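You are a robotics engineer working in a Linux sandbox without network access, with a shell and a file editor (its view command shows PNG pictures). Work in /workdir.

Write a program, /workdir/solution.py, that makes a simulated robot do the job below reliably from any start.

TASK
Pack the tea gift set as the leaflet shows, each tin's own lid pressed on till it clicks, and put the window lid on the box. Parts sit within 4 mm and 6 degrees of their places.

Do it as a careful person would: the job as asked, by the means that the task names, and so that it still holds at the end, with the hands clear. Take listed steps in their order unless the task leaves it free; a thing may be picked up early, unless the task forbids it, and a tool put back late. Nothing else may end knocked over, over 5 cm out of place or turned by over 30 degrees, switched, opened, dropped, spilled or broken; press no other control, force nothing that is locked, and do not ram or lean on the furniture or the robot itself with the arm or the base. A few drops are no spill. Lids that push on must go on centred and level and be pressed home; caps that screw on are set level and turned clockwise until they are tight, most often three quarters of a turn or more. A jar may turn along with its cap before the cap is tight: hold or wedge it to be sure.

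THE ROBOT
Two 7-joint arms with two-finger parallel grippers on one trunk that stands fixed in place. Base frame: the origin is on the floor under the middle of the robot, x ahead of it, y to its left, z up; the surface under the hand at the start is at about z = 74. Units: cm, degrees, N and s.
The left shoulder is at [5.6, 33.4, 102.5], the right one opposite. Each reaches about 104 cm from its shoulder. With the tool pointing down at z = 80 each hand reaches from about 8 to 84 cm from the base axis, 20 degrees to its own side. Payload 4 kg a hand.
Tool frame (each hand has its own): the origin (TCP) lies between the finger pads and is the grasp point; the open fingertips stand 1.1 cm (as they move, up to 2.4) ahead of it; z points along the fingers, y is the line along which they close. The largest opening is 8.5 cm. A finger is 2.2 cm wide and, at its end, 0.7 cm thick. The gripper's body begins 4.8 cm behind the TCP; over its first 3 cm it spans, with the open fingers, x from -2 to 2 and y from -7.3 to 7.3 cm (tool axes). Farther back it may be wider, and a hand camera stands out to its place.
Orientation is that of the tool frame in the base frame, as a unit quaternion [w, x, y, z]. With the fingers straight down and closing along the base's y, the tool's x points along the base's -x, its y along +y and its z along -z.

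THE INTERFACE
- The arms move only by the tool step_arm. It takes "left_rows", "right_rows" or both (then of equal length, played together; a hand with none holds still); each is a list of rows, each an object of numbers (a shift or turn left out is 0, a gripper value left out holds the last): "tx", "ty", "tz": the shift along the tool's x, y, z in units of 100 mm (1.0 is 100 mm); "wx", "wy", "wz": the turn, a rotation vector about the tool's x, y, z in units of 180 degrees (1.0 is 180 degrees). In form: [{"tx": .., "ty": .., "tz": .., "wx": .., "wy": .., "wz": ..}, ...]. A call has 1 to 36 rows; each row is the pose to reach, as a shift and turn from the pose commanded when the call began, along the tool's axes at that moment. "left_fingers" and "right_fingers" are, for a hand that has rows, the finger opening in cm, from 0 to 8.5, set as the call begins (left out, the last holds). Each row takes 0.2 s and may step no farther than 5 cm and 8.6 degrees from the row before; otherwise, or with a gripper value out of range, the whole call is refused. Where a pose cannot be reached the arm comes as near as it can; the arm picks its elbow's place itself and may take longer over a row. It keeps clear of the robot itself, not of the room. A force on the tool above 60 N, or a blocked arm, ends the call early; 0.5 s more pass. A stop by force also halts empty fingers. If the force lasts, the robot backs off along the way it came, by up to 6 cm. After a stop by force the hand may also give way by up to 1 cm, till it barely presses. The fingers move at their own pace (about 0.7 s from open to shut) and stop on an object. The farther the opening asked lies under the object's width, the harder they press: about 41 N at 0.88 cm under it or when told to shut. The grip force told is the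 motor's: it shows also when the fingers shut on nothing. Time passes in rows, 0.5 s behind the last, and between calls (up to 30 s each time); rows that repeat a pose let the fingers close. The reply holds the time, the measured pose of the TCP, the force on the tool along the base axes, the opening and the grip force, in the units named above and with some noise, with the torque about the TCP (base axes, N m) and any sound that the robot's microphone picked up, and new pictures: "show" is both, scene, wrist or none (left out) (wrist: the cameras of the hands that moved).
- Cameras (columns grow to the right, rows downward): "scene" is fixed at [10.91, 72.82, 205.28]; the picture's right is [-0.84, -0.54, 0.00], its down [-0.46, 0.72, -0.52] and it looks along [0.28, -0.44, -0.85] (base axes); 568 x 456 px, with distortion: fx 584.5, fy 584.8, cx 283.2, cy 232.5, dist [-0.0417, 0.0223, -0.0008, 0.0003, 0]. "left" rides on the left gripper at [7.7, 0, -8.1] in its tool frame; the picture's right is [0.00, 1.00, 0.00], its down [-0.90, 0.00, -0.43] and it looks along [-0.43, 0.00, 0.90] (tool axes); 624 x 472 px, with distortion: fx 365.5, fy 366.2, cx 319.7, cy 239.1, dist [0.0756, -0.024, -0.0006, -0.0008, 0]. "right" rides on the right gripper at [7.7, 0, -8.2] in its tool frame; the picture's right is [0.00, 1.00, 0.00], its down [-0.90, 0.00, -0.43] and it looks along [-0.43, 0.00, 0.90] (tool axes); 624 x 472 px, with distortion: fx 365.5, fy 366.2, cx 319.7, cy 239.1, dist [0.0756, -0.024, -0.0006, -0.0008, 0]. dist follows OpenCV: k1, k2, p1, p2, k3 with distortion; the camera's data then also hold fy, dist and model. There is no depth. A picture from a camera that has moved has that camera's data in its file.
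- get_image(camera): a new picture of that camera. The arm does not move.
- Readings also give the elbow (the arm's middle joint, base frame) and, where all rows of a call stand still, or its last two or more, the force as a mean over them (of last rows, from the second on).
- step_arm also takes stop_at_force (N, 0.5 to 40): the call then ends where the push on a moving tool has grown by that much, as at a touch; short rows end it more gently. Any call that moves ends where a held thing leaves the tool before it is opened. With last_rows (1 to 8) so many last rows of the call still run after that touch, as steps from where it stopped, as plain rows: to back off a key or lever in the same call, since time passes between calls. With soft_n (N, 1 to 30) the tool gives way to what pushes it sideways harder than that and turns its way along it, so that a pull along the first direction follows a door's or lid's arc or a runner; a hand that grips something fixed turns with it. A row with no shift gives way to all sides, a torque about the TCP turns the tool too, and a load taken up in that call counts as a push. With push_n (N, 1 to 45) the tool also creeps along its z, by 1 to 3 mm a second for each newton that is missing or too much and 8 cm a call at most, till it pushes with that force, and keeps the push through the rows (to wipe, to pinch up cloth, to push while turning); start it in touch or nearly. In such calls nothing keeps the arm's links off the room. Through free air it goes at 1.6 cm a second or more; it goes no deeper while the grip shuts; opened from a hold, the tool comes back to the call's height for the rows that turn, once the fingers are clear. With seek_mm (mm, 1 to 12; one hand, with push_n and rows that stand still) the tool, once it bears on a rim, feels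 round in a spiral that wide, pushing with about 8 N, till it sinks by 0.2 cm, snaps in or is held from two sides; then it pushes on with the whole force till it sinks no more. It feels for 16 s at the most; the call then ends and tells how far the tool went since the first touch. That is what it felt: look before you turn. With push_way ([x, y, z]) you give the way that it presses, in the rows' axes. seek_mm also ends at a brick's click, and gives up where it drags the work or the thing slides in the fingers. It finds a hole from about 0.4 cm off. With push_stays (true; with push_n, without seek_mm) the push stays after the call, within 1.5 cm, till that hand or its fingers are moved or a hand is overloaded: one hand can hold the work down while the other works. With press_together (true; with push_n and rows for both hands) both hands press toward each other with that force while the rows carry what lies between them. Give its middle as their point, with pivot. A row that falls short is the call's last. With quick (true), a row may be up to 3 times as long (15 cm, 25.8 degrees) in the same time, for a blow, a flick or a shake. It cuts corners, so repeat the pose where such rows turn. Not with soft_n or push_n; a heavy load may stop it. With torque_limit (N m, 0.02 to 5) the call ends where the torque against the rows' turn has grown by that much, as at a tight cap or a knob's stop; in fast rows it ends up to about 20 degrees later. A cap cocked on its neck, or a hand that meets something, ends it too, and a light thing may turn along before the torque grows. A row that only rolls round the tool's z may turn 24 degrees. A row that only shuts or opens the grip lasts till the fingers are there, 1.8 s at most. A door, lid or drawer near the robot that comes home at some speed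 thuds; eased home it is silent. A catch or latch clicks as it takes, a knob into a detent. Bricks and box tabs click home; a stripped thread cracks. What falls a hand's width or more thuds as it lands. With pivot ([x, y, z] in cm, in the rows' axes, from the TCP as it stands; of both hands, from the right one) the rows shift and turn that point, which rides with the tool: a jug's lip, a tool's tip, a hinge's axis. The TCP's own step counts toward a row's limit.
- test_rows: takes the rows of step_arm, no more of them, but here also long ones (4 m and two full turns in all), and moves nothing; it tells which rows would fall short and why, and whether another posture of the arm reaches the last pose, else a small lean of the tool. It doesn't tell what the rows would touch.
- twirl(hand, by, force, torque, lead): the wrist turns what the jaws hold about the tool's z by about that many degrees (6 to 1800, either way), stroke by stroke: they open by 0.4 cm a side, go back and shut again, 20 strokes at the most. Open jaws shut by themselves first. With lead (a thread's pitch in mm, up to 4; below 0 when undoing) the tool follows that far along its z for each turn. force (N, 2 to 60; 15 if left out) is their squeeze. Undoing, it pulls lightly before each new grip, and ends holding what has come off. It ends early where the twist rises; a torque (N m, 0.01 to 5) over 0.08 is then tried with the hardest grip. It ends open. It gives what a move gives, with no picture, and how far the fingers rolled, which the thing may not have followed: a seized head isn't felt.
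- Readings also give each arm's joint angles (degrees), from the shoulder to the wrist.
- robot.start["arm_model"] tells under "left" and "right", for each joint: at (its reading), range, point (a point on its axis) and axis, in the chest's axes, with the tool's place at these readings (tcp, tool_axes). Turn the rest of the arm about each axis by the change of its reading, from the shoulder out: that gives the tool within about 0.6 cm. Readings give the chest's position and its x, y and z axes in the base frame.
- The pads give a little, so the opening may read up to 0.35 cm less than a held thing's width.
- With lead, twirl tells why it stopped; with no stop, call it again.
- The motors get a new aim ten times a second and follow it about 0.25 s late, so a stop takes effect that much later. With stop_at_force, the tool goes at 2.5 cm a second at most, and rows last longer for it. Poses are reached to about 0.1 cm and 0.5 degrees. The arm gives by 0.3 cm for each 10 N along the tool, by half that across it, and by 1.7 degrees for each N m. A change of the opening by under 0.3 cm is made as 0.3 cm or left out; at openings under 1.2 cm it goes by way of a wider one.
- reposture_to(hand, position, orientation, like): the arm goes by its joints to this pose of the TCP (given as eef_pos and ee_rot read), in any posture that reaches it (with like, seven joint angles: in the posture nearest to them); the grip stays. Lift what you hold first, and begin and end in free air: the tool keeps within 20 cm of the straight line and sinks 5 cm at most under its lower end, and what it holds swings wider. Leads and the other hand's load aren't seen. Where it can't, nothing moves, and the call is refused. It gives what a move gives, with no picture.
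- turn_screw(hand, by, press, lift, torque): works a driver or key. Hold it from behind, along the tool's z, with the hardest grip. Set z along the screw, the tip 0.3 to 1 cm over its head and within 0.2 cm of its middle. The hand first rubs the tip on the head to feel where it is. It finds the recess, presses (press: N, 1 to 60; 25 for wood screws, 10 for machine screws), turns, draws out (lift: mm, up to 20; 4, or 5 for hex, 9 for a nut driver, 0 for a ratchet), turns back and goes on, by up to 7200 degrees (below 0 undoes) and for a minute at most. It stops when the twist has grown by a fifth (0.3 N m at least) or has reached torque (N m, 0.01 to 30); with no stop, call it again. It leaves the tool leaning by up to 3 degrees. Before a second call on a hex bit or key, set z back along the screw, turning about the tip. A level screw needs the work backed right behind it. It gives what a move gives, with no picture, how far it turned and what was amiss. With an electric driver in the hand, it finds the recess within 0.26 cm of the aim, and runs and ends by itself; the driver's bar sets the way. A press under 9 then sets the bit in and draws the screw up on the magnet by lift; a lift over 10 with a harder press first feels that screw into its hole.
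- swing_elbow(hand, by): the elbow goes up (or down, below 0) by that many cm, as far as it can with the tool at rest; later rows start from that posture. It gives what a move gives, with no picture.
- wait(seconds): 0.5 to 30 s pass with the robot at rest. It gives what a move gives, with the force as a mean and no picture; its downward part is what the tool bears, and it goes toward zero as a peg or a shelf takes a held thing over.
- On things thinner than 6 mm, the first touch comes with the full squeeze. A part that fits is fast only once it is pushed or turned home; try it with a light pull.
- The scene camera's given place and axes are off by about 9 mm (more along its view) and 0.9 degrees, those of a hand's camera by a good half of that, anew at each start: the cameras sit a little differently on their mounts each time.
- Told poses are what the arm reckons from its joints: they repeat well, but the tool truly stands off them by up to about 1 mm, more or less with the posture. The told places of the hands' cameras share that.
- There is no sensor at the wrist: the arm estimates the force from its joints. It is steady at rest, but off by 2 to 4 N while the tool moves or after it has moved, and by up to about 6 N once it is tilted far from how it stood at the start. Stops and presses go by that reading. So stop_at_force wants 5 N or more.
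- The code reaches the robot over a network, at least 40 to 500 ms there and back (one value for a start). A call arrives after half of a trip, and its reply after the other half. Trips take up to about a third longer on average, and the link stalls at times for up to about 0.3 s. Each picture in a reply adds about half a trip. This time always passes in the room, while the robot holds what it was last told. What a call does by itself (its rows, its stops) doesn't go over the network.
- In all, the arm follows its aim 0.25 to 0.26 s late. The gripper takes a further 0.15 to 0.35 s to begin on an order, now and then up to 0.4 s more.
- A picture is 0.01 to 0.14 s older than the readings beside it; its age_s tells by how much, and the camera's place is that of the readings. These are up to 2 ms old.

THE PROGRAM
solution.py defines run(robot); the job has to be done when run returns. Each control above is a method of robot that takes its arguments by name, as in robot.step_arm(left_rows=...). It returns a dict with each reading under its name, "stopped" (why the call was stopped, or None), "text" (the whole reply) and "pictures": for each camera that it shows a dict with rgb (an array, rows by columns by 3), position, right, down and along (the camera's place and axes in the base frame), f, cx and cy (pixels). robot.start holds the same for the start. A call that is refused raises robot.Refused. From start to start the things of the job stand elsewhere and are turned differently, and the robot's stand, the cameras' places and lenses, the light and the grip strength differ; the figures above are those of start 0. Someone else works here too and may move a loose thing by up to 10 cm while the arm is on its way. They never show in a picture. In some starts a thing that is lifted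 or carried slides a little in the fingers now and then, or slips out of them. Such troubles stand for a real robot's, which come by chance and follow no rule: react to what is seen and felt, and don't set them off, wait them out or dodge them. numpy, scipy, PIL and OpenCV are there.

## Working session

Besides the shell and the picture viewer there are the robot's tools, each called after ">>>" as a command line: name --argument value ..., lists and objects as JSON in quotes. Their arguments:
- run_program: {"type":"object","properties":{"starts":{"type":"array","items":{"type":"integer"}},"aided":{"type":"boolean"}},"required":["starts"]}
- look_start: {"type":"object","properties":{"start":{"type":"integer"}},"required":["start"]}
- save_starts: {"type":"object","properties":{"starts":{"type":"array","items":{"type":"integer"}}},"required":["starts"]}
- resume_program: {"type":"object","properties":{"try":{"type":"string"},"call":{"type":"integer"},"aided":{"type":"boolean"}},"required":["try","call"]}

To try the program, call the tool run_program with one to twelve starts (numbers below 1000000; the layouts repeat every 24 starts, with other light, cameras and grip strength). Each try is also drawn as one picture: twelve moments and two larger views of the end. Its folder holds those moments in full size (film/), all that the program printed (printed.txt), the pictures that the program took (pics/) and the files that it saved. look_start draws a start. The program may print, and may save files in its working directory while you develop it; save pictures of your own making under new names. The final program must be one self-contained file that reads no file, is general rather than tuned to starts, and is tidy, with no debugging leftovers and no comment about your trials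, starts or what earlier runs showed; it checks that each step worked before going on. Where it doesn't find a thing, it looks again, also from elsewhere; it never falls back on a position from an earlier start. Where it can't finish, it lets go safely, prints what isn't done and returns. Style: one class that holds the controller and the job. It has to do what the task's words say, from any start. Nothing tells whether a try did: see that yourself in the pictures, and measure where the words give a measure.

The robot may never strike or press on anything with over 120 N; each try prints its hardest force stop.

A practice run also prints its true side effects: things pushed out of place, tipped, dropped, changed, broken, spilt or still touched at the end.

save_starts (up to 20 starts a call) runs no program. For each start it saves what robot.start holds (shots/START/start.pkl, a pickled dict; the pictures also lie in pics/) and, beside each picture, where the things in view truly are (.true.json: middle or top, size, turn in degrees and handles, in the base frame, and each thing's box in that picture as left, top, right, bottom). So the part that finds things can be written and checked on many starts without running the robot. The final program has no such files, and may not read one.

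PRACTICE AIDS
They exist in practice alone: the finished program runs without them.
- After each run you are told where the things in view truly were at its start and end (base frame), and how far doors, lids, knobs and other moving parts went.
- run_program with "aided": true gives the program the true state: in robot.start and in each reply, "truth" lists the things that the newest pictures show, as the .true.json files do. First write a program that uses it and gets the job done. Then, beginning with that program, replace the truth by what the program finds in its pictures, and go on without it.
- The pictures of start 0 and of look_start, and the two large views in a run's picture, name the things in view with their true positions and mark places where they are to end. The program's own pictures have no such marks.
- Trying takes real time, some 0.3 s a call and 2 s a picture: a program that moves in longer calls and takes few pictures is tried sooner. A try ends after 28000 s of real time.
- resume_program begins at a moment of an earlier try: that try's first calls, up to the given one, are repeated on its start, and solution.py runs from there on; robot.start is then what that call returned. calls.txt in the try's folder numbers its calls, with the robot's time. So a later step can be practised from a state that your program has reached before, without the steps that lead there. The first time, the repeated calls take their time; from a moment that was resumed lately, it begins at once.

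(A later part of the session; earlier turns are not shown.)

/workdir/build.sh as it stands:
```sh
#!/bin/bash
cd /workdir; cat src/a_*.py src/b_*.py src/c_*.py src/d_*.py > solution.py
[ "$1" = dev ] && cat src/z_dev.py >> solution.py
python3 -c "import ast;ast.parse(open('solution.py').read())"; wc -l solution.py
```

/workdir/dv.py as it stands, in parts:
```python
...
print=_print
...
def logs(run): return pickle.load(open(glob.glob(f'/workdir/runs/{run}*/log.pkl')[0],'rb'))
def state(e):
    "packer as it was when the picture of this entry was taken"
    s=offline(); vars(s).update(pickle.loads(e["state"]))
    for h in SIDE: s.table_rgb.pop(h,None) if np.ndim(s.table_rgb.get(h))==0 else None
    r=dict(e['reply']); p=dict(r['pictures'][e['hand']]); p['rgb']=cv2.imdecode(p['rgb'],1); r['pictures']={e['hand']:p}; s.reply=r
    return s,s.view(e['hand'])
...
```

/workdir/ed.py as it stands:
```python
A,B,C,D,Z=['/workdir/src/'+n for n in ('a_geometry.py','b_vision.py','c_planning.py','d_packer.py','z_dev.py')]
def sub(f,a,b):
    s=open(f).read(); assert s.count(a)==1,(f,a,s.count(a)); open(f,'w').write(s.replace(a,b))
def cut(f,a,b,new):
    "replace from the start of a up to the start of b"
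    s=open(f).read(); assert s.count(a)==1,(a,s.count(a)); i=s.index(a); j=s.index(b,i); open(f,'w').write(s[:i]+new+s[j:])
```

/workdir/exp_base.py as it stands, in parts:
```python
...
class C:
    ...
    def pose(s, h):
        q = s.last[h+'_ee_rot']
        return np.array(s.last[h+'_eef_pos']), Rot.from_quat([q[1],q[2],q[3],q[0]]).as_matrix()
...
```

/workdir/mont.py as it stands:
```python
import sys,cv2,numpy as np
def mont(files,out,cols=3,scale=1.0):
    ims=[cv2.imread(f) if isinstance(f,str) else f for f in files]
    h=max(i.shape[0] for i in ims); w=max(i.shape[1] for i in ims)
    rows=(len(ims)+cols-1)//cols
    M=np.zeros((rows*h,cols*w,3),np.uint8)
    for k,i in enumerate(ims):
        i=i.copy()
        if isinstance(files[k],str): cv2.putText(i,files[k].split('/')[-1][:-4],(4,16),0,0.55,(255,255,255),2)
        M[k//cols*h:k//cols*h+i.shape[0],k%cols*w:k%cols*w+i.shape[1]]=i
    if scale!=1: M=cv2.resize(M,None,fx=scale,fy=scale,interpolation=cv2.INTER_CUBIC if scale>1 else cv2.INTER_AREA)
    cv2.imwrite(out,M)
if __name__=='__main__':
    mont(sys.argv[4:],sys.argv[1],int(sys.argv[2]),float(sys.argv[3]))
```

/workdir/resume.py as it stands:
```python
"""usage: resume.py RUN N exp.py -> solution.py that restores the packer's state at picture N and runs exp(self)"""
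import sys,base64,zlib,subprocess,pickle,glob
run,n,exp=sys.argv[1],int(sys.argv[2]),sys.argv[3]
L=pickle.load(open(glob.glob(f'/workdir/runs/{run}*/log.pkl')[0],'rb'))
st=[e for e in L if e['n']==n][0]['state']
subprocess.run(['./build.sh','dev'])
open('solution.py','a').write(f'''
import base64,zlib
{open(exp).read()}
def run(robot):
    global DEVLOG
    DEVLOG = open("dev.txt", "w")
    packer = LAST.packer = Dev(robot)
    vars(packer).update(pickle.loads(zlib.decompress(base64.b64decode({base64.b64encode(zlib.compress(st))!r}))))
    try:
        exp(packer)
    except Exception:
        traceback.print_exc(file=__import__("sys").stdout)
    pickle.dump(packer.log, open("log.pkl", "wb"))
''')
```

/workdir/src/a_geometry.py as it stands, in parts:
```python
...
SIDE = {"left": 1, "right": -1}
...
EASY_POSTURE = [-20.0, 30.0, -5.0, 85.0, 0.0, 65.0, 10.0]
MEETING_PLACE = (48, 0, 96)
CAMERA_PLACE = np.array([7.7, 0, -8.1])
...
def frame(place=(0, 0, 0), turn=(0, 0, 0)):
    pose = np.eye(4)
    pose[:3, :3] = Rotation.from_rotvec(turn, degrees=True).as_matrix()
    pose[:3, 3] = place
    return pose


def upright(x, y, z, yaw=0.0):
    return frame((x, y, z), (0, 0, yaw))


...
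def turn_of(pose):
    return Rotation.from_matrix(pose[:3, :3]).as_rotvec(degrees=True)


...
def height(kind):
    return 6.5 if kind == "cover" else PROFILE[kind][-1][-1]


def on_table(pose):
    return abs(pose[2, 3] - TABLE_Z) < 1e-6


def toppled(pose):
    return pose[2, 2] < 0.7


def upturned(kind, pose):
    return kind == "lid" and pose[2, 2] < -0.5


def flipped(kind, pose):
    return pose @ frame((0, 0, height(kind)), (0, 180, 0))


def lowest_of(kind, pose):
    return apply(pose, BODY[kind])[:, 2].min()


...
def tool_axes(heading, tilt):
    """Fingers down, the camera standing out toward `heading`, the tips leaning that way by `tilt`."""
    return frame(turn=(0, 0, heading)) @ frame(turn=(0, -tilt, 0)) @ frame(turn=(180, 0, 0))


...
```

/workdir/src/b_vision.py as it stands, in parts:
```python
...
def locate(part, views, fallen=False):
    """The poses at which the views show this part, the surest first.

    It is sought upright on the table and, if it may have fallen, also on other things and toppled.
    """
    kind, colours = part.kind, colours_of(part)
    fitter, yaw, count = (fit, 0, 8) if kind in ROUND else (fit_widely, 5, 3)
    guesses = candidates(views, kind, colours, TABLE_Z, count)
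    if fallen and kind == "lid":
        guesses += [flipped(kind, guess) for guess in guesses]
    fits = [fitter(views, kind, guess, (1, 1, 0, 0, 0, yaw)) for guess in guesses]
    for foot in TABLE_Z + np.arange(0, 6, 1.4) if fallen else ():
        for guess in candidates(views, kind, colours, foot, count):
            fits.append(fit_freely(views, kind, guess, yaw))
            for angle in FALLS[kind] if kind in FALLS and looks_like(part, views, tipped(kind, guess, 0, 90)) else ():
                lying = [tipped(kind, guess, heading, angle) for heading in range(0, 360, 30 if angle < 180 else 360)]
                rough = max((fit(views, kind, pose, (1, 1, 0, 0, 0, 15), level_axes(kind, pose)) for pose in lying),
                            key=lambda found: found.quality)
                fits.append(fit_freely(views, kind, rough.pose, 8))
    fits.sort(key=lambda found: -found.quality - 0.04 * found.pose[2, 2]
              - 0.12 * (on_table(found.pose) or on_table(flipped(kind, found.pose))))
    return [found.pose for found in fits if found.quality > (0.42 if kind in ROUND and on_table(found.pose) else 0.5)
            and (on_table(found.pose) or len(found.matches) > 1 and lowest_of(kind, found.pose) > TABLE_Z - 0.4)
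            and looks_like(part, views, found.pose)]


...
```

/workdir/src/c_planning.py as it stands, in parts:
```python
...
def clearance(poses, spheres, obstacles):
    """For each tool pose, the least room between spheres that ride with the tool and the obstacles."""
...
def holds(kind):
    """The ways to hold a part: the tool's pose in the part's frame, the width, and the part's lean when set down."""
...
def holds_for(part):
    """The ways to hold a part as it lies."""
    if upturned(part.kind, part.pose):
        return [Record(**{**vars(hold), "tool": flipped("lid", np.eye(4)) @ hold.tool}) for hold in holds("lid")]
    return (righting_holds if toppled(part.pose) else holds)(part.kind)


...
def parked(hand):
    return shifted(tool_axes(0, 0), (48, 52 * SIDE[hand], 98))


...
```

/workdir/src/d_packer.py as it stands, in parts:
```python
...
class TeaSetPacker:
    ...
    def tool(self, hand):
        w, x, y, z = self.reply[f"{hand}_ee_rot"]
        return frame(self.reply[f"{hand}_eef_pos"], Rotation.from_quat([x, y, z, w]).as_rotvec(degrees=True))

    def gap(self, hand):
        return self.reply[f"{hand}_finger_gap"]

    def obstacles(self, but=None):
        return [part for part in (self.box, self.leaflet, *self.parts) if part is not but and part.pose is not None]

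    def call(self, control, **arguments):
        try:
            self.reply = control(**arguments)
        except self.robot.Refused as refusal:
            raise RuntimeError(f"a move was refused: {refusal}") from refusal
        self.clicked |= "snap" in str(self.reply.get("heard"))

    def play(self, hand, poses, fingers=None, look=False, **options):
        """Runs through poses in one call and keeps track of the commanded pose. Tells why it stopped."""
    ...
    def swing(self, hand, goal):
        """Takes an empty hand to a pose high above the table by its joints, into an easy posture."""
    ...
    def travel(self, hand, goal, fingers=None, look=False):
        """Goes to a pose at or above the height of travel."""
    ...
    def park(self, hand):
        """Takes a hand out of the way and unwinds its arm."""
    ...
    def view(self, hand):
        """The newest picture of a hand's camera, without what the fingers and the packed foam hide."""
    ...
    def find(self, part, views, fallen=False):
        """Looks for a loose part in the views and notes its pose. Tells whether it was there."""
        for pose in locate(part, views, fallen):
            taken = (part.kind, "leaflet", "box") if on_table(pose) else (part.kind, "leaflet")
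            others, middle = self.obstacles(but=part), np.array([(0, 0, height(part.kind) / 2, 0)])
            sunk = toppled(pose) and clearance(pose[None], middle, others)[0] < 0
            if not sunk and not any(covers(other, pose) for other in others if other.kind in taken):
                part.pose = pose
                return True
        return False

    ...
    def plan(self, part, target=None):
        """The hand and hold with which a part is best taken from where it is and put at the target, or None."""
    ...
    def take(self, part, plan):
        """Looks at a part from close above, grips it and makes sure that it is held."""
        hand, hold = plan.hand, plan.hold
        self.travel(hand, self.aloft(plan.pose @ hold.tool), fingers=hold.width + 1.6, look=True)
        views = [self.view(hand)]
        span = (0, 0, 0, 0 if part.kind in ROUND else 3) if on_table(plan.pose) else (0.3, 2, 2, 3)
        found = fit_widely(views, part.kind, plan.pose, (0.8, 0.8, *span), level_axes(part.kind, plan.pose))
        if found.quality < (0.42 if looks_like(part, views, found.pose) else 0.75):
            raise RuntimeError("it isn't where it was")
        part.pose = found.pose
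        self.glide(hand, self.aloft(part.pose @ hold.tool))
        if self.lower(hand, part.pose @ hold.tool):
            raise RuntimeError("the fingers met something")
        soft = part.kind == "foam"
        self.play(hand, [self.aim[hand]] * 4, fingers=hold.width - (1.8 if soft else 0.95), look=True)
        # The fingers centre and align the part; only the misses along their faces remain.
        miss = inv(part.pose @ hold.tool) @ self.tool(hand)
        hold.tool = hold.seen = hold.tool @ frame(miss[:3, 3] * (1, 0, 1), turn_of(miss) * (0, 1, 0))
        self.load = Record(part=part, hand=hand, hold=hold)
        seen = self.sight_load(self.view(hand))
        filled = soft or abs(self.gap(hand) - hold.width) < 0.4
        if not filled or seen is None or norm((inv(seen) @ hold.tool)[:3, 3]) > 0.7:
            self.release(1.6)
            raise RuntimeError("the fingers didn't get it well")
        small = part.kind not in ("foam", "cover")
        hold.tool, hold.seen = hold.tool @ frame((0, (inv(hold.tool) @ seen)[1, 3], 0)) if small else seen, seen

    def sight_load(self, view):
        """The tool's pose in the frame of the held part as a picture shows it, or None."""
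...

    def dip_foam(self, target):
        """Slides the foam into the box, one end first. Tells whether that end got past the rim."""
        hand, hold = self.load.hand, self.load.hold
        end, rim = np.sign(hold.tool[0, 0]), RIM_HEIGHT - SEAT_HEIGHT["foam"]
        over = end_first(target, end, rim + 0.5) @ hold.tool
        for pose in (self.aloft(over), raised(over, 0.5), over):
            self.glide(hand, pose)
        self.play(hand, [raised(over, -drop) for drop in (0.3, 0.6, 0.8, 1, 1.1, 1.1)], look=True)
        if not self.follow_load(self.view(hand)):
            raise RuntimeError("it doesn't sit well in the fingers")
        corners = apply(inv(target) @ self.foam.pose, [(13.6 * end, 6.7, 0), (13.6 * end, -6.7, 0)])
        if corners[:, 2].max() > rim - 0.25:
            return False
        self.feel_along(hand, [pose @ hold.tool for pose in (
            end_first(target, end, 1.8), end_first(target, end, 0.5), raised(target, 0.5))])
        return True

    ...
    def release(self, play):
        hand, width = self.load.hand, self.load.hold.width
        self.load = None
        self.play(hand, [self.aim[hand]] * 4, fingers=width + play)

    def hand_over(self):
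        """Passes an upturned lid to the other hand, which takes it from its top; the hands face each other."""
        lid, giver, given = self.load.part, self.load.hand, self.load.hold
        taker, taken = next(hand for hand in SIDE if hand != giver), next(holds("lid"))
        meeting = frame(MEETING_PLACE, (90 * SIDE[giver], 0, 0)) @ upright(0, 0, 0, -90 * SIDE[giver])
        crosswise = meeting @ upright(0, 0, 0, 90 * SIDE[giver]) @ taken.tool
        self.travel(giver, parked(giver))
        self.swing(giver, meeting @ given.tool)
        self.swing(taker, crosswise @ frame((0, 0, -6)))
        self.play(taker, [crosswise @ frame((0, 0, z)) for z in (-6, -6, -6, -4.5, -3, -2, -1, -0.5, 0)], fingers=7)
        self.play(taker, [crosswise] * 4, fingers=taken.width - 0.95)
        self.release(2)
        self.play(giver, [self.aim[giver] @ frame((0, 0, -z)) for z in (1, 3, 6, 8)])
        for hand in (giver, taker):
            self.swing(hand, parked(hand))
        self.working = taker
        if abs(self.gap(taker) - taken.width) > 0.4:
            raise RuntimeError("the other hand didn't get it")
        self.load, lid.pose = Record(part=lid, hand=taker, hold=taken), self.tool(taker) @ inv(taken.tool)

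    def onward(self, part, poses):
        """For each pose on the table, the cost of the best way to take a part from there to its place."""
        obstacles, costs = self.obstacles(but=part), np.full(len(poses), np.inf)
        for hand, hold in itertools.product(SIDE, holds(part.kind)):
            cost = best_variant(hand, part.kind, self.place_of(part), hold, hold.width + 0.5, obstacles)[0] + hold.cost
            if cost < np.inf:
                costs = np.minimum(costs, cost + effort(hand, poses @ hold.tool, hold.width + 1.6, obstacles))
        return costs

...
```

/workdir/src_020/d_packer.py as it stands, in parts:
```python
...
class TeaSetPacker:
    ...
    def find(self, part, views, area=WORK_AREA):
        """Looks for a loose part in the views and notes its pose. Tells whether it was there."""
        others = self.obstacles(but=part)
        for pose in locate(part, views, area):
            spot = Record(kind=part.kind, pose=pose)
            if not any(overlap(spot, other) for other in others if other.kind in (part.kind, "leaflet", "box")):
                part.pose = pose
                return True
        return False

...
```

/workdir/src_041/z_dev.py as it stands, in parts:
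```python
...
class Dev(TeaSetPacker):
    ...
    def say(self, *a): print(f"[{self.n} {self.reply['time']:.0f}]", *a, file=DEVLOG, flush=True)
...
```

```bash
cd /workdir && python3 - <<'EOF'
from ed import *
cut(D,'''        meeting = frame(MEETING_PLACE''','''        self.release(2)''','''        meeting = frame(MEETING_PLACE) @ tool_axes(90 * SIDE[giver], 90)
        self.travel(giver, parked(giver))
        self.swing(giver, meeting @ inv(taken.tool) @ upright(0, 0, 0, 90 * SIDE[giver]) @ given.tool)
        self.swing(taker, meeting @ frame((0, 0, -6)))
        self.play(taker, [meeting @ frame((0, 0, z)) for z in (-6, -6, -6, -4.5, -3, -2, -1, -0.5, 0)], fingers=7)
        self.play(taker, [meeting] * 4, fingers=taken.width - 0.95)
''')
EOF
python3 - <<'EOF'
import os; os.chdir('/workdir')
from dv import *
for giver in SIDE:
    meeting = frame(MEETING_PLACE) @ tool_axes(90 * SIDE[giver], 90); taken=next(holds('lid'))
    for h in list(holds('lid'))[::5]:
        print(giver,'giver\n',(meeting @ inv(taken.tool) @ upright(0, 0, 0, 90 * SIDE[giver])@flipped('lid',np.eye(4))@h.tool).round(2)[:3])
    print('taker\n',meeting.round(2)[:3])
EOF
cat > e7.py <<'EOF'
def exp(self):
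    self.release(2.5) if self.load else None
    for lid in self.lids.values(): lid.pose = None
    self.survey = lambda: None
    self.run()
EOF
python3 - <<'EOF'
import os; os.chdir('/workdir')
from dv import *
for run in ('042','043'):
    L=logs(run); print([(e['n']) for e in L]); s,v=state(L[-1]); print(s.load, s.working, [p.name for p in s.parts if p.packed])
EOF
tail -3 runs/043_start161/calls.txt
```

```text
left giver
 [[ 1.   0.  -0.  48. ]
 [-0.   0.  -1.   3.4]
 [-0.   1.   0.  96. ]]
left giver
 [[ 0.82  0.    0.57 47.08]
 [ 0.57  0.   -0.82  3.65]
 [-0.    1.    0.   96.  ]]
taker
 [[ 0.  1.  0. 48.]
 [ 0. -0.  1.  0.]
 [ 1.  0. -0. 96.]]
right giver
 [[ 1.  -0.  -0.  48. ]
 [ 0.   0.   1.  -3.4]
 [-0.  -1.   0.  96. ]]
right giver
 [[ 0.82 -0.    0.57 47.08]
 [-0.57  0.    0.82 -3.65]
 [-0.   -1.   -0.   96.  ]]
taker
 [[ 0. -1.  0. 48.]
 [-0. -0. -1.  0.]
 [ 1.  0. -0. 96.]]
[84, 87, 90, 92, 95, 98, 100, 103, 106, 108, 111, 114]
None right ['foam insert', 'jasmine tin', 'oolong tin', 'rose tin', 'smoked tin']
[84, 87, 90, 92, 95, 98, 100, 103, 106, 108, 111, 114]
None right ['foam insert', 'jasmine tin', 'oolong tin', 'rose tin', 'smoked tin']
112 342.8 s step_arm
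113 345.0 s step_arm
114 348.1 s step_arm
```

```bash
cd /workdir && python3 t15.py 1,1,1 130 && python3 resume.py 043 114 e7.py
```

```text
Traceback (most recent call last):
  File "/workdir/t15.py", line 21, in <module>
    order=s.find(s.leaflet,views) and read_order(views,s.leaflet.pose)
          ~~~~~~^^^^^^^^^^^^^^^^^
  File "<string>", line 1066, in find
  File "<string>", line 198, in height
KeyError: 'leaflet'
```

>>> resume_program --try "043_start161" --call 114 --aided true

```text
start 161: the program ran to its end; ended at 1278 s after 226 calls; force stops 0; side effects: none; picture: runs/047_start161/film.png
truly, at the start (base frame, cm): tea set box middle [56.2, -5.2, 76.0], turned -92.0 degrees; foam insert middle [73.7, 42.5, 75.2], turned 171.0 degrees; jasmine tea tin middle [78.1, -38.0, 76.6], turned -72.0 degrees; oolong tea tin middle [69.8, -2.5, 76.6], turned -85.0 degrees; rose tea tin middle [56.7, -32.3, 76.6], turned -9.0 degrees; smoked tea tin middle [72.3, 14.3, 76.6], turned -130.0 degrees; tasting cup middle [78.4, 26.7, 75.9], turned 81.0 degrees; tasting cup middle [34.0, -14.8, 75.9], turned 179.0 degrees; tasting cup middle [70.6, 5.3, 75.9], turned 63.0 degrees; bamboo scoop middle [71.5, -24.5, 74.9], turned -158.0 degrees; window lid middle [56.4, -48.6, 77.2], turned 20.0 degrees; jasmine tin lid middle [45.8, 27.5, 74.6], turned 99.0 degrees; oolong tin lid middle [69.2, -13.9, 74.6], turned -9.0 degrees; rose tin lid middle [59.2, 16.0, 74.6], turned 87.0 degrees; smoked tin lid middle [41.7, -6.0, 74.6], turned -132.0 degrees
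truly, at the end (base frame, cm): tea set box middle [56.2, -5.1, 76.0], turned -92.0 degrees; foam insert middle [56.2, -5.1, 75.6], turned -92.0 degrees; jasmine tea tin middle [59.6, 4.9, 77.0], turned -55.0 degrees; oolong tea tin middle [59.5, -1.8, 77.0], turned -105.0 degrees; rose tea tin middle [59.3, -8.5, 77.0], turned -2.0 degrees; smoked tea tin middle [59.1, -14.9, 77.0], turned -126.0 degrees; tasting cup middle [70.6, 5.3, 75.9], turned 64.0 degrees; bamboo scoop middle [71.5, -24.5, 74.9], turned -158.0 degrees; window lid middle [56.4, -48.6, 77.2], turned 20.0 degrees; jasmine tin lid middle [77.8, 34.7, 74.6], turned -116.0 degrees; rose tin lid middle [66.9, -1.5, 74.6], turned -91.0 degrees; smoked tin lid middle [53.6, 5.7, 77.4], turned -129.0 degrees
foam insert: the fingers met something
foam insert: the fingers met something
foam insert: the fingers met something
foam insert: the fingers met something
foam insert: the fingers met something
foam insert: the fingers met something
foam insert: the fingers met something
foam insert: the fingers met something
Stopped: the foam insert couldn't be packed
Not packed: foam insert, jasmine tin, oolong tin, rose tin, smoked tin, jasmine lid, oolong lid, rose lid, smoked lid, cup 1, cup 2, cup 3, scoop, window lid
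```

```bash
cd /workdir && python3 - <<'EOF'
from ed import *
sub(D,'''            others, middle = self.obstacles(but=part), np.array([(0, 0, height(part.kind) / 2, 0)])
            sunk = toppled(pose) and clearance(pose[None], middle, others)[0] < 0
''','''            others = self.obstacles(but=part)
            sunk = toppled(pose) and clearance(pose[None], np.array([(0, 0, height(part.kind) / 2, 0)]), others) < 0
''')
EOF
python3 t15.py 1,1,1 130 && python3 resume.py 043 114 e7.py
```

```text
1,1,1 good 1
1564 solution.py
```

>>> resume_program --try "043_start161" --call 114 --aided true

```text
start 161: the program ran to its end; ended at 464 s after 30 calls; force stops 0; side effects: tea jasmine lid is still touched; picture: runs/048_start161/film.png
truly, at the start (base frame, cm): tea set box middle [56.2, -5.2, 76.0], turned -92.0 degrees; foam insert middle [73.7, 42.5, 75.2], turned 171.0 degrees; jasmine tea tin middle [78.1, -38.0, 76.6], turned -72.0 degrees; oolong tea tin middle [69.8, -2.5, 76.6], turned -85.0 degrees; rose tea tin middle [56.7, -32.3, 76.6], turned -9.0 degrees; smoked tea tin middle [72.3, 14.3, 76.6], turned -130.0 degrees; tasting cup middle [78.4, 26.7, 75.9], turned 81.0 degrees; tasting cup middle [34.0, -14.8, 75.9], turned 179.0 degrees; tasting cup middle [70.6, 5.3, 75.9], turned 63.0 degrees; bamboo scoop middle [71.5, -24.5, 74.9], turned -158.0 degrees; window lid middle [56.4, -48.6, 77.2], turned 20.0 degrees; jasmine tin lid middle [45.8, 27.5, 74.6], turned 99.0 degrees; oolong tin lid middle [69.2, -13.9, 74.6], turned -9.0 degrees; rose tin lid middle [59.2, 16.0, 74.6], turned 87.0 degrees; smoked tin lid middle [41.7, -6.0, 74.6], turned -132.0 degrees
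truly, at the end (base frame, cm): 
jasmine lid: the left hand didn't get where it was sent
Stopped: the left hand didn't get where it was sent
While withdrawing: the left hand didn't get where it was sent
Not packed: jasmine lid, oolong lid, rose lid, smoked lid, cup 1, cup 2, cup 3, scoop, window lid
```

```bash
cd /workdir && cat runs/048_start161/dev.txt; tail -14 runs/048_start161/calls.txt
```

```text
[132 399] STOCK box ? missing ['smoked lid'] lost ('jasmine lid', array([77.98, 34.74, 75.3 ]), np.float64(180.0))
[132 399] TAKE jasmine lid left tilt 14 lean [0. 0. 0.] from [77.98 34.74 75.3 ] cost 4.0
[133 433]   note jasmine lid q 0.82 [ 0.03 -0.09 -0.5 ] tilt 179.0 take 
[136 441]   load q 0.63 moved [ 0.1  -0.02 -0.04] [0. 1. 0.] | fit ? | before ? gap 4.97
[142 460]     left at [47.73 17.3  96.57] e [ 0.11 13.48  0.59] F [2.8, 1.4, 0.8]  {'left hand out of reach, approached as far as the arm can': 'row 7 (row 7: joint 4 at its end (1 is at the shoulder); short by 0.8 cm and 5.0 degrees)'}
!! jasmine lid: the left hand didn't get where it was sent
[143 462]     left at [47.7  16.92 96.41] e [12.04 19.75 16.48] F [2.5, 2.8, -1.1]  {'left hand out of reach, approached as far as the arm can': 'row 3 (row 3: joint 4, 6 at its end (1 is at the shoulder); short by 0.8 cm and 4.0 degrees)'}
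!! Stopped: the left hand didn't get where it was sent
[144 464]     left at [47.72 16.59 96.32] e [12.06 19.42 16.39] F [2.9, 2.8, -1.3]  {'left hand out of reach, approached as far as the arm can': 'row 2 (row 2: joint 4, 6 at its end (1 is at the shoulder); short by 0.3 cm and 2.0 degrees)'}
!! While withdrawing: the left hand didn't get where it was sent
!! Not packed: jasmine lid, oolong lid, rose lid, smoked lid, cup 1, cup 2, cup 3, scoop, window lid
130 394.6 s step_arm
131 398.0 s reposture_to
132 399.1 s step_arm
133 432.6 s step_arm
134 434.1 s step_arm
135 438.6 s step_arm
136 440.9 s step_arm
137 442.7 s step_arm
138 446.5 s step_arm
139 452.5 s step_arm
140 458.1 s step_arm
141 460.3 s step_arm
142 462.1 s step_arm
143 463.6 s step_arm
```

View /workdir/runs/048_start161/film.png

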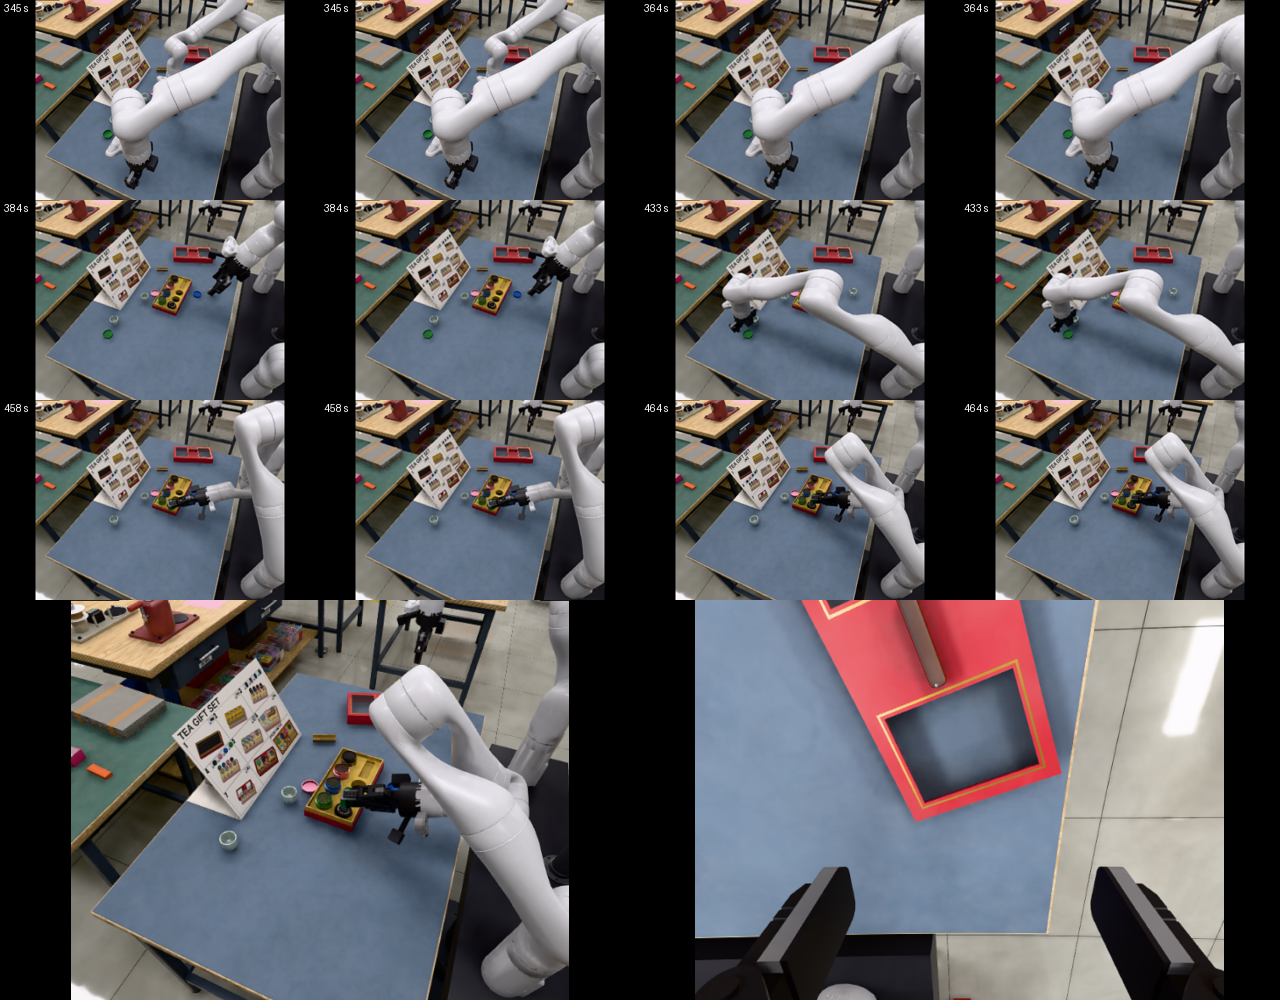

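```bash
cd /workdir && cat > e8.py <<'EOF'
def exp(self):
    given, taken = self.load.hold, next(holds("lid"))
    def rep(hand, goal, **k):
        x, y, z, w = map(float, Rotation.from_matrix(goal[:3, :3]).as_quat())
        try:
            self.call(self.robot.reposture_to, hand=hand, position=goal[:3, 3].tolist(), orientation=[w, x, y, z], **k)
            self.aim[hand] = self.tool(hand)
            self.say("OK", hand, goal[:3, 3], self.reply[hand + "_joint angles"], self.reply[hand + "_elbow"], (inv(goal) @ self.tool(hand))[:3, 3], turn_of(inv(goal) @ self.tool(hand)), self.reply["stopped"]); return True
        except RuntimeError as e: self.say("NO", hand, goal[:3, 3], str(e)[:400])
    for hand in SIDE: self.aim[hand] = self.tool(hand); self.say(hand, self.aim[hand][:3, 3], self.reply[hand + "_joint angles"])
    for place in ((48, 0, 96), (55, 0, 100)):
        meeting = frame(place) @ tool_axes(90, 90)
        for turn in (90, -90):
            self.say("turn", turn)
            if rep("left", meeting @ inv(taken.tool) @ upright(0, 0, 0, turn) @ given.tool, like=EASY_POSTURE): rep("left", parked("left"), like=EASY_POSTURE)
        if rep("right", meeting @ frame((0, 0, -6)), like=EASY_POSTURE): rep("right", parked("right"), like=EASY_POSTURE)
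EOF
python3 resume.py 048 136 e8.py; python3 - <<'EOF'
import pickle
r=pickle.load(open('/workdir/shots/200/start.pkl','rb'))
print([ (j['range']) for j in r['arm_model']['left']['joints']] if 'joints' in r['arm_model']['left'] else r['arm_model']['left'].keys())
EOF
```

```text
1564 solution.py
dict_keys(['at', 'range', 'point', 'axis', 'slides', 'tcp', 'tool_axes'])
```

>>> resume_program --try "048_start161" --call 138 --aided true

```text
start 161: the program ran to its end; ended at 486 s after 10 calls; force stops 0; side effects: tea jasmine lid is still touched; picture: runs/049_start161/film.png
truly, at the start (base frame, cm): tea set box middle [56.2, -5.2, 76.0], turned -92.0 degrees; foam insert middle [73.7, 42.5, 75.2], turned 171.0 degrees; jasmine tea tin middle [78.1, -38.0, 76.6], turned -72.0 degrees; oolong tea tin middle [69.8, -2.5, 76.6], turned -85.0 degrees; rose tea tin middle [56.7, -32.3, 76.6], turned -9.0 degrees; smoked tea tin middle [72.3, 14.3, 76.6], turned -130.0 degrees; tasting cup middle [78.4, 26.7, 75.9], turned 81.0 degrees; tasting cup middle [34.0, -14.8, 75.9], turned 179.0 degrees; tasting cup middle [70.6, 5.3, 75.9], turned 63.0 degrees; bamboo scoop middle [71.5, -24.5, 74.9], turned -158.0 degrees; window lid middle [56.4, -48.6, 77.2], turned 20.0 degrees; jasmine tin lid middle [45.8, 27.5, 74.6], turned 99.0 degrees; oolong tin lid middle [69.2, -13.9, 74.6], turned -9.0 degrees; rose tin lid middle [59.2, 16.0, 74.6], turned 87.0 degrees; smoked tin lid middle [41.7, -6.0, 74.6], turned -132.0 degrees
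truly, at the end (base frame, cm):
```

```bash
cd /workdir && cat runs/049_start161/dev.txt
```

```text
[136 446] left [48.   51.91 98.02] [-30.3, 24.5, -8.8, 88.0, 4.0, 68.1, 20.8]
[136 446] right [ 48.16 -52.06  97.94] [-25.1, 24.0, -0.9, 88.4, 0.5, 67.3, 24.0]
[136 446] turn 90
[137 455] OK left [47.62  3.82 96.  ] [-47.8, 100.0, -81.9, 124.4, 49.4, -1.9, -36.4] [33.11, 64.49, 95.79] [-0.01  0.01 -0.04] [-0.18 -0.01  0.14] None
[138 455] NO left [48. 52. 98.] a move was refused: it found no way there; nothing moved
[138 455] turn -90
[139 455] NO left [48.38  3.82 96.  ] a move was refused: it found no way there; nothing moved
[140 462] OK right [48. -6. 96.] [-46.3, 89.0, -73.9, 109.2, -23.3, 30.6, 121.3] [34.3, -64.11, 103.81] [-0.03  0.01  0.05] [0.11 0.   0.11] None
[141 468] OK right [ 48. -52.  98.] [-32.0, 24.5, -10.8, 88.2, 4.6, 67.8, 20.3] [20.4, -42.7, 140.8] [-0.03  0.05  0.01] [ 0.23 -0.    0.11] None
[141 468] turn 90
[142 474] OK left [ 54.62   3.82 100.  ] [-43.1, 84.7, -76.9, 112.1, -61.6, 16.0, 62.6] [35.79, 62.39, 107.0] [ 0.03  0.01 -0.01] [-0.01 -0.09  0.08] None
[143 474] NO left [48. 52. 98.] a move was refused: it found no way there; nothing moved
[143 474] turn -90
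[144 474] NO left [ 55.38   3.82 100.  ] a move was refused: it found no way there; nothing moved
[145 480] OK right [ 55.  -6. 100.] [-40.6, 81.1, -71.6, 95.9, -30.6, 41.5, 119.6] [36.9, -60.7, 109.61] [ 0.01 -0.06  0.05] [ 0.23  0.   -0.  ] None
[146 486] OK right [ 48. -52.  98.] [-32.8, 24.6, -12.2, 88.3, 5.3, 67.7, 19.9] [20.29, -42.89, 140.81] [-0.02 -0.02 -0.01] [ 0.11  0.11 -0.23] None
```

```bash
cd /workdir && python3 - <<'EOF'
from ed import *
cut(D,'''        meeting = frame(MEETING_PLACE''','''    def onward(self''','''        meeting = frame(MEETING_PLACE) @ tool_axes(90 * SIDE[giver], 90)
        self.travel(giver, parked(giver))
        self.glide(giver, meeting @ inv(taken.tool) @ upright(0, 0, 0, 105 * SIDE[giver]) @ given.tool)
        self.working = taker
        self.glide(taker, meeting @ frame((0, 0, -6)), fingers=7)
        self.glide(taker, meeting)
        self.play(taker, [self.aim[taker]] * 4, fingers=taken.width - 0.95)
        self.release(2)
        self.glide(giver, self.aim[giver] @ frame((0, 0, -6)))
        self.park(giver)
        self.working = taker
        if abs(self.gap(taker) - taken.width) > 0.4:
            raise RuntimeError("the other hand didn't get it")
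        self.load, lid.pose = Record(part=lid, hand=taker, hold=taken), self.tool(taker) @ inv(taken.tool)

''')
sub(A,"MEETING_PLACE = (48, 0, 96)","MEETING_PLACE = (54, 0, 98)")
sub(C,'''        return [Record(**{**vars(hold), "tool": flipped("lid", np.eye(4)) @ hold.tool}) for hold in holds("lid")]
''','''        over = flipped("lid", np.eye(4))
        return [Record(tool=over @ hold.tool, width=hold.width, lean=over, cost=hold.cost) for hold in holds("lid")]
''')
sub(A,'''def lowest_of(''','''def flat_on_table(kind, pose):
    return on_table(flipped(kind, pose) if upturned(kind, pose) else pose)


def lowest_of(''')
cut(B,'''    fits.sort(key=''','''    return [found.pose for''','''    fits.sort(key=lambda found: -found.quality - 0.12 * flat_on_table(kind, found.pose) - 0.04 * found.pose[2, 2])
''')
sub(D,"else 3) if on_table(plan.pose) else (0.3, 2, 2, 3)","else 3) if flat_on_table(part.kind, plan.pose) else (0.3, 2, 2, 3)")
sub(Z,'''    def dip_foam(''','''    def hand_over(self):
        self.say("HAND OVER")
        glide = self.glide
        def noisy(hand, goal, fingers=None, look=False):
            glide(hand, goal, fingers, look)
            self.say("   glide", hand, self.reply[hand + "_joint angles"], self.reply[hand + "_elbow"], (inv(goal) @ self.tool(hand))[:3, 3], turn_of(inv(goal) @ self.tool(hand)), self.reply[hand + "_ft_force"], self.gap("left"), self.gap("right"))
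        self.glide = noisy
        try: super().hand_over()
        finally: del self.glide
        h = self.working; self.play(h, [self.aim[h]], look=True); self.sight_load(self.view(h))
    def dip_foam(''')
EOF
python3 t15.py 1,1,1 130 && python3 resume.py 043 114 e7.py;  python3 - <<'EOF'
import pickle
r=pickle.load(open('/workdir/shots/200/start.pkl','rb'))
print(r['arm_model']['left']['range'])
EOF
```

```text
1,1,1 good 1
1578 solution.py
[[-175.0, 175.0], [-126.0, 126.0], [-175.0, 175.0], [2.0, 145.0], [-175.0, 175.0], [-117.0, 117.0], [-175.0, 175.0]]
```

>>> resume_program --try "043_start161" --call 114 --aided true

```text
start 161: the program ran to its end; ended at 493 s after 37 calls; force stops 0; side effects: tea jasmine lid is still touched; picture: runs/050_start161/film.png
truly, at the start (base frame, cm): tea set box middle [56.2, -5.2, 76.0], turned -92.0 degrees; foam insert middle [73.7, 42.5, 75.2], turned 171.0 degrees; jasmine tea tin middle [78.1, -38.0, 76.6], turned -72.0 degrees; oolong tea tin middle [69.8, -2.5, 76.6], turned -85.0 degrees; rose tea tin middle [56.7, -32.3, 76.6], turned -9.0 degrees; smoked tea tin middle [72.3, 14.3, 76.6], turned -130.0 degrees; tasting cup middle [78.4, 26.7, 75.9], turned 81.0 degrees; tasting cup middle [34.0, -14.8, 75.9], turned 179.0 degrees; tasting cup middle [70.6, 5.3, 75.9], turned 63.0 degrees; bamboo scoop middle [71.5, -24.5, 74.9], turned -158.0 degrees; window lid middle [56.4, -48.6, 77.2], turned 20.0 degrees; jasmine tin lid middle [45.8, 27.5, 74.6], turned 99.0 degrees; oolong tin lid middle [69.2, -13.9, 74.6], turned -9.0 degrees; rose tin lid middle [59.2, 16.0, 74.6], turned 87.0 degrees; smoked tin lid middle [41.7, -6.0, 74.6], turned -132.0 degrees
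truly, at the end (base frame, cm): tea set box middle [56.2, -5.1, 76.0], turned -92.0 degrees; foam insert middle [56.1, -5.0, 75.6], turned -92.0 degrees; rose tea tin middle [59.2, -8.4, 77.0], turned 1.0 degrees; smoked tea tin middle [59.1, -14.9, 77.0], turned -126.0 degrees; tasting cup middle [78.4, 26.7, 75.9], turned 81.0 degrees; tasting cup middle [70.6, 5.3, 75.9], turned 64.0 degrees; bamboo scoop middle [71.5, -24.5, 74.9], turned -158.0 degrees; window lid middle [56.4, -48.6, 77.2], turned 20.0 degrees; jasmine tin lid middle [47.8, -52.0, 96.4], turned 24.0 degrees; rose tin lid middle [66.9, -1.5, 74.6], turned -91.0 degrees
Traceback (most recent call last):
  File "solution.py", line 1593, in run
    exp(packer)
    ~~~^^^^^^^^
  File "solution.py", line 1585, in exp
    self.run()
    ~~~~~~~~^^
  File "solution.py", line 1457, in run
    self.pack_all(self.parts[:-1], shown=[*self.cups, self.scoop])
    ~~~~~~~~~~~~~^^^^^^^^^^^^^^^^^^^^^^^^^^^^^^^^^^^^^^^^^^^^^^^^^
  File "solution.py", line 1438, in pack_all
    self.pack(part)
    ~~~~~~~~~^^^^^^
  File "solution.py", line 1419, in pack
    self.fetch(part)
    ~~~~~~~~~~^^^^^^
  File "solution.py", line 1412, in fetch
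    self.hand_over()
    ~~~~~~~~~~~~~~^^
  File "solution.py", line 1556, in hand_over
    h = self.working; self.play(h, [self.aim[h]], look=True); self.sight_load(self.view(h))
                                                              ~~~~~~~~~~~~~~~^^^^^^^^^^^^^^
  File "solution.py", line 1528, in sight_load
    seen = super().sight_load(view); part, hand, hold = self.load.part, self.load.hand, self.load.hold
  File "solution.py", line 1192, in sight_load
    pads = apply(hold.seen, (0, 0, 1.5))
                 ^^^^^^^^^
AttributeError: 'types.SimpleNamespace' object has no attribute 'seen'
```

```bash
cd /workdir && grep -v "load q\|target box\|touch" runs/050_start161/dev.txt | cut -c1-230 | head -70
```

```text
[132 399] STOCK box ? missing ['smoked lid'] lost ('jasmine lid', array([77.97, 34.75, 75.3 ]), np.float64(180.0))
[132 399] TAKE jasmine lid left tilt 14 lean [  0. 180.   0.] from [77.97 34.75 75.3 ] cost 4.0
[133 432]   note jasmine lid q 0.80 [ 0.   -0.05  0.  ] tilt 180.0 take 
[136 441] HAND OVER
[137 442]    glide left [-8.4, 57.8, -12.0, 53.8, 6.4, 56.1, 17.8] [41.09, 38.7, 124.99] [-0.02  0.02 -0.06] [ 0.03 -0.05 -0.27] [1.4, -0.4, -2.0] 4.97 8.51
[138 446]    glide left [-30.6, 24.3, -8.7, 88.4, 3.6, 67.5, 21.3] [20.49, 42.21, 140.9] [0.03 0.   0.03] [-0.23  0.23  0.11] [0.4, -1.1, -1.2] 4.97 8.51
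[140 456]    glide left [-34.8, 72.0, -52.5, 112.9, -85.7, 44.8, 98.1] [38.29, 56.42, 115.9] [-0.03 -0.11  0.05] [0.04 0.12 0.07] [0.8, -0.6, 1.6] 4.97 8.51
[142 465]    glide right [-32.7, 67.9, -47.4, 98.0, -59.1, 56.9, 143.3] [38.29, -54.61, 118.7] [ 0.03 -0.03 -0.01] [ 0.23  0.   -0.  ] [1.3, -2.4, -0.5] 4.97 6.99
[143 467]    glide right [-27.0, 69.5, -50.4, 98.2, -63.8, 50.2, 146.4] [40.6, -51.5, 117.69] [-0.03 -0.05  0.03] [ 0.23  0.   -0.  ] [2.4, -1.4, 0.1] 4.97 6.99
[146 473]    glide left [-42.2, 70.5, -49.5, 114.3, -76.3, 49.1, 91.9] [34.7, 60.09, 117.0] [ 0.03  0.03 -0.04] [-0.02 -0.26  0.03] [2.2, -2.1, 0.8] 7.08 4.99
[148 482]    glide right [-25.4, 23.9, -1.5, 88.4, 0.9, 67.9, 23.6] [21.21, -40.79, 141.01] [-0.07 -0.08 -0.07] [-0.11 -0.23  0.11] [0.2, -0.3, -1.1] 7.08 4.99
[150 492]    glide left [-30.6, 24.6, -9.2, 87.9, 4.2, 68.1, 20.5] [20.7, 42.29, 140.79] [ 0.07  0.   -0.06] [ 0.   -0.23 -0.11] [0.6, -0.8, 0.6] 7.04 4.99
```

```bash
cd /workdir && python3 - <<'EOF'
from ed import *
sub(Z,"h = self.working; self.play(h, [self.aim[h]], look=True); self.sight_load","h = self.working; self.load.hold.seen = self.load.hold.tool; self.play(h, [self.aim[h]], look=True); self.sight_load")
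EOF
python3 resume.py 043 114 e7.py
```

```text
1578 solution.py
```

>>> resume_program --try "043_start161" --call 114 --aided true

```text
start 161: the program ran to its end; ended at 1475 s after 343 calls; force stops 0; side effects: none; picture: runs/051_start161/film.png
truly, at the start (base frame, cm): tea set box middle [56.2, -5.2, 76.0], turned -92.0 degrees; foam insert middle [73.7, 42.5, 75.2], turned 171.0 degrees; jasmine tea tin middle [78.1, -38.0, 76.6], turned -72.0 degrees; oolong tea tin middle [69.8, -2.5, 76.6], turned -85.0 degrees; rose tea tin middle [56.7, -32.3, 76.6], turned -9.0 degrees; smoked tea tin middle [72.3, 14.3, 76.6], turned -130.0 degrees; tasting cup middle [78.4, 26.7, 75.9], turned 81.0 degrees; tasting cup middle [34.0, -14.8, 75.9], turned 179.0 degrees; tasting cup middle [70.6, 5.3, 75.9], turned 63.0 degrees; bamboo scoop middle [71.5, -24.5, 74.9], turned -158.0 degrees; window lid middle [56.4, -48.6, 77.2], turned 20.0 degrees; jasmine tin lid middle [45.8, 27.5, 74.6], turned 99.0 degrees; oolong tin lid middle [69.2, -13.9, 74.6], turned -9.0 degrees; rose tin lid middle [59.2, 16.0, 74.6], turned 87.0 degrees; smoked tin lid middle [41.7, -6.0, 74.6], turned -132.0 degrees
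truly, at the end (base frame, cm): tea set box middle [56.4, -5.0, 76.0], turned -92.0 degrees; foam insert middle [56.4, -5.0, 75.6], turned -91.0 degrees; jasmine tea tin middle [59.9, 4.8, 77.0], turned -55.0 degrees; oolong tea tin middle [59.6, -1.7, 77.0], turned -104.0 degrees; smoked tea tin middle [59.3, -14.8, 77.0], turned -126.0 degrees; tasting cup middle [53.3, 5.7, 76.3], turned 50.0 degrees; tasting cup middle [53.1, -0.3, 76.3], turned 160.0 degrees; tasting cup middle [53.0, -6.0, 76.3], turned 69.0 degrees; window lid middle [56.4, -5.1, 79.6], turned 88.0 degrees; oolong tin lid middle [59.6, -1.7, 79.3], turned -47.0 degrees; rose tin lid middle [59.5, -8.3, 79.3], turned 146.0 degrees; smoked tin lid middle [59.3, -14.8, 79.3], turned 176.0 degrees
oolong lid: it doesn't go into its place
rose lid: it doesn't go into its place
rose lid: it wasn't found
The set is packed and closed.
```

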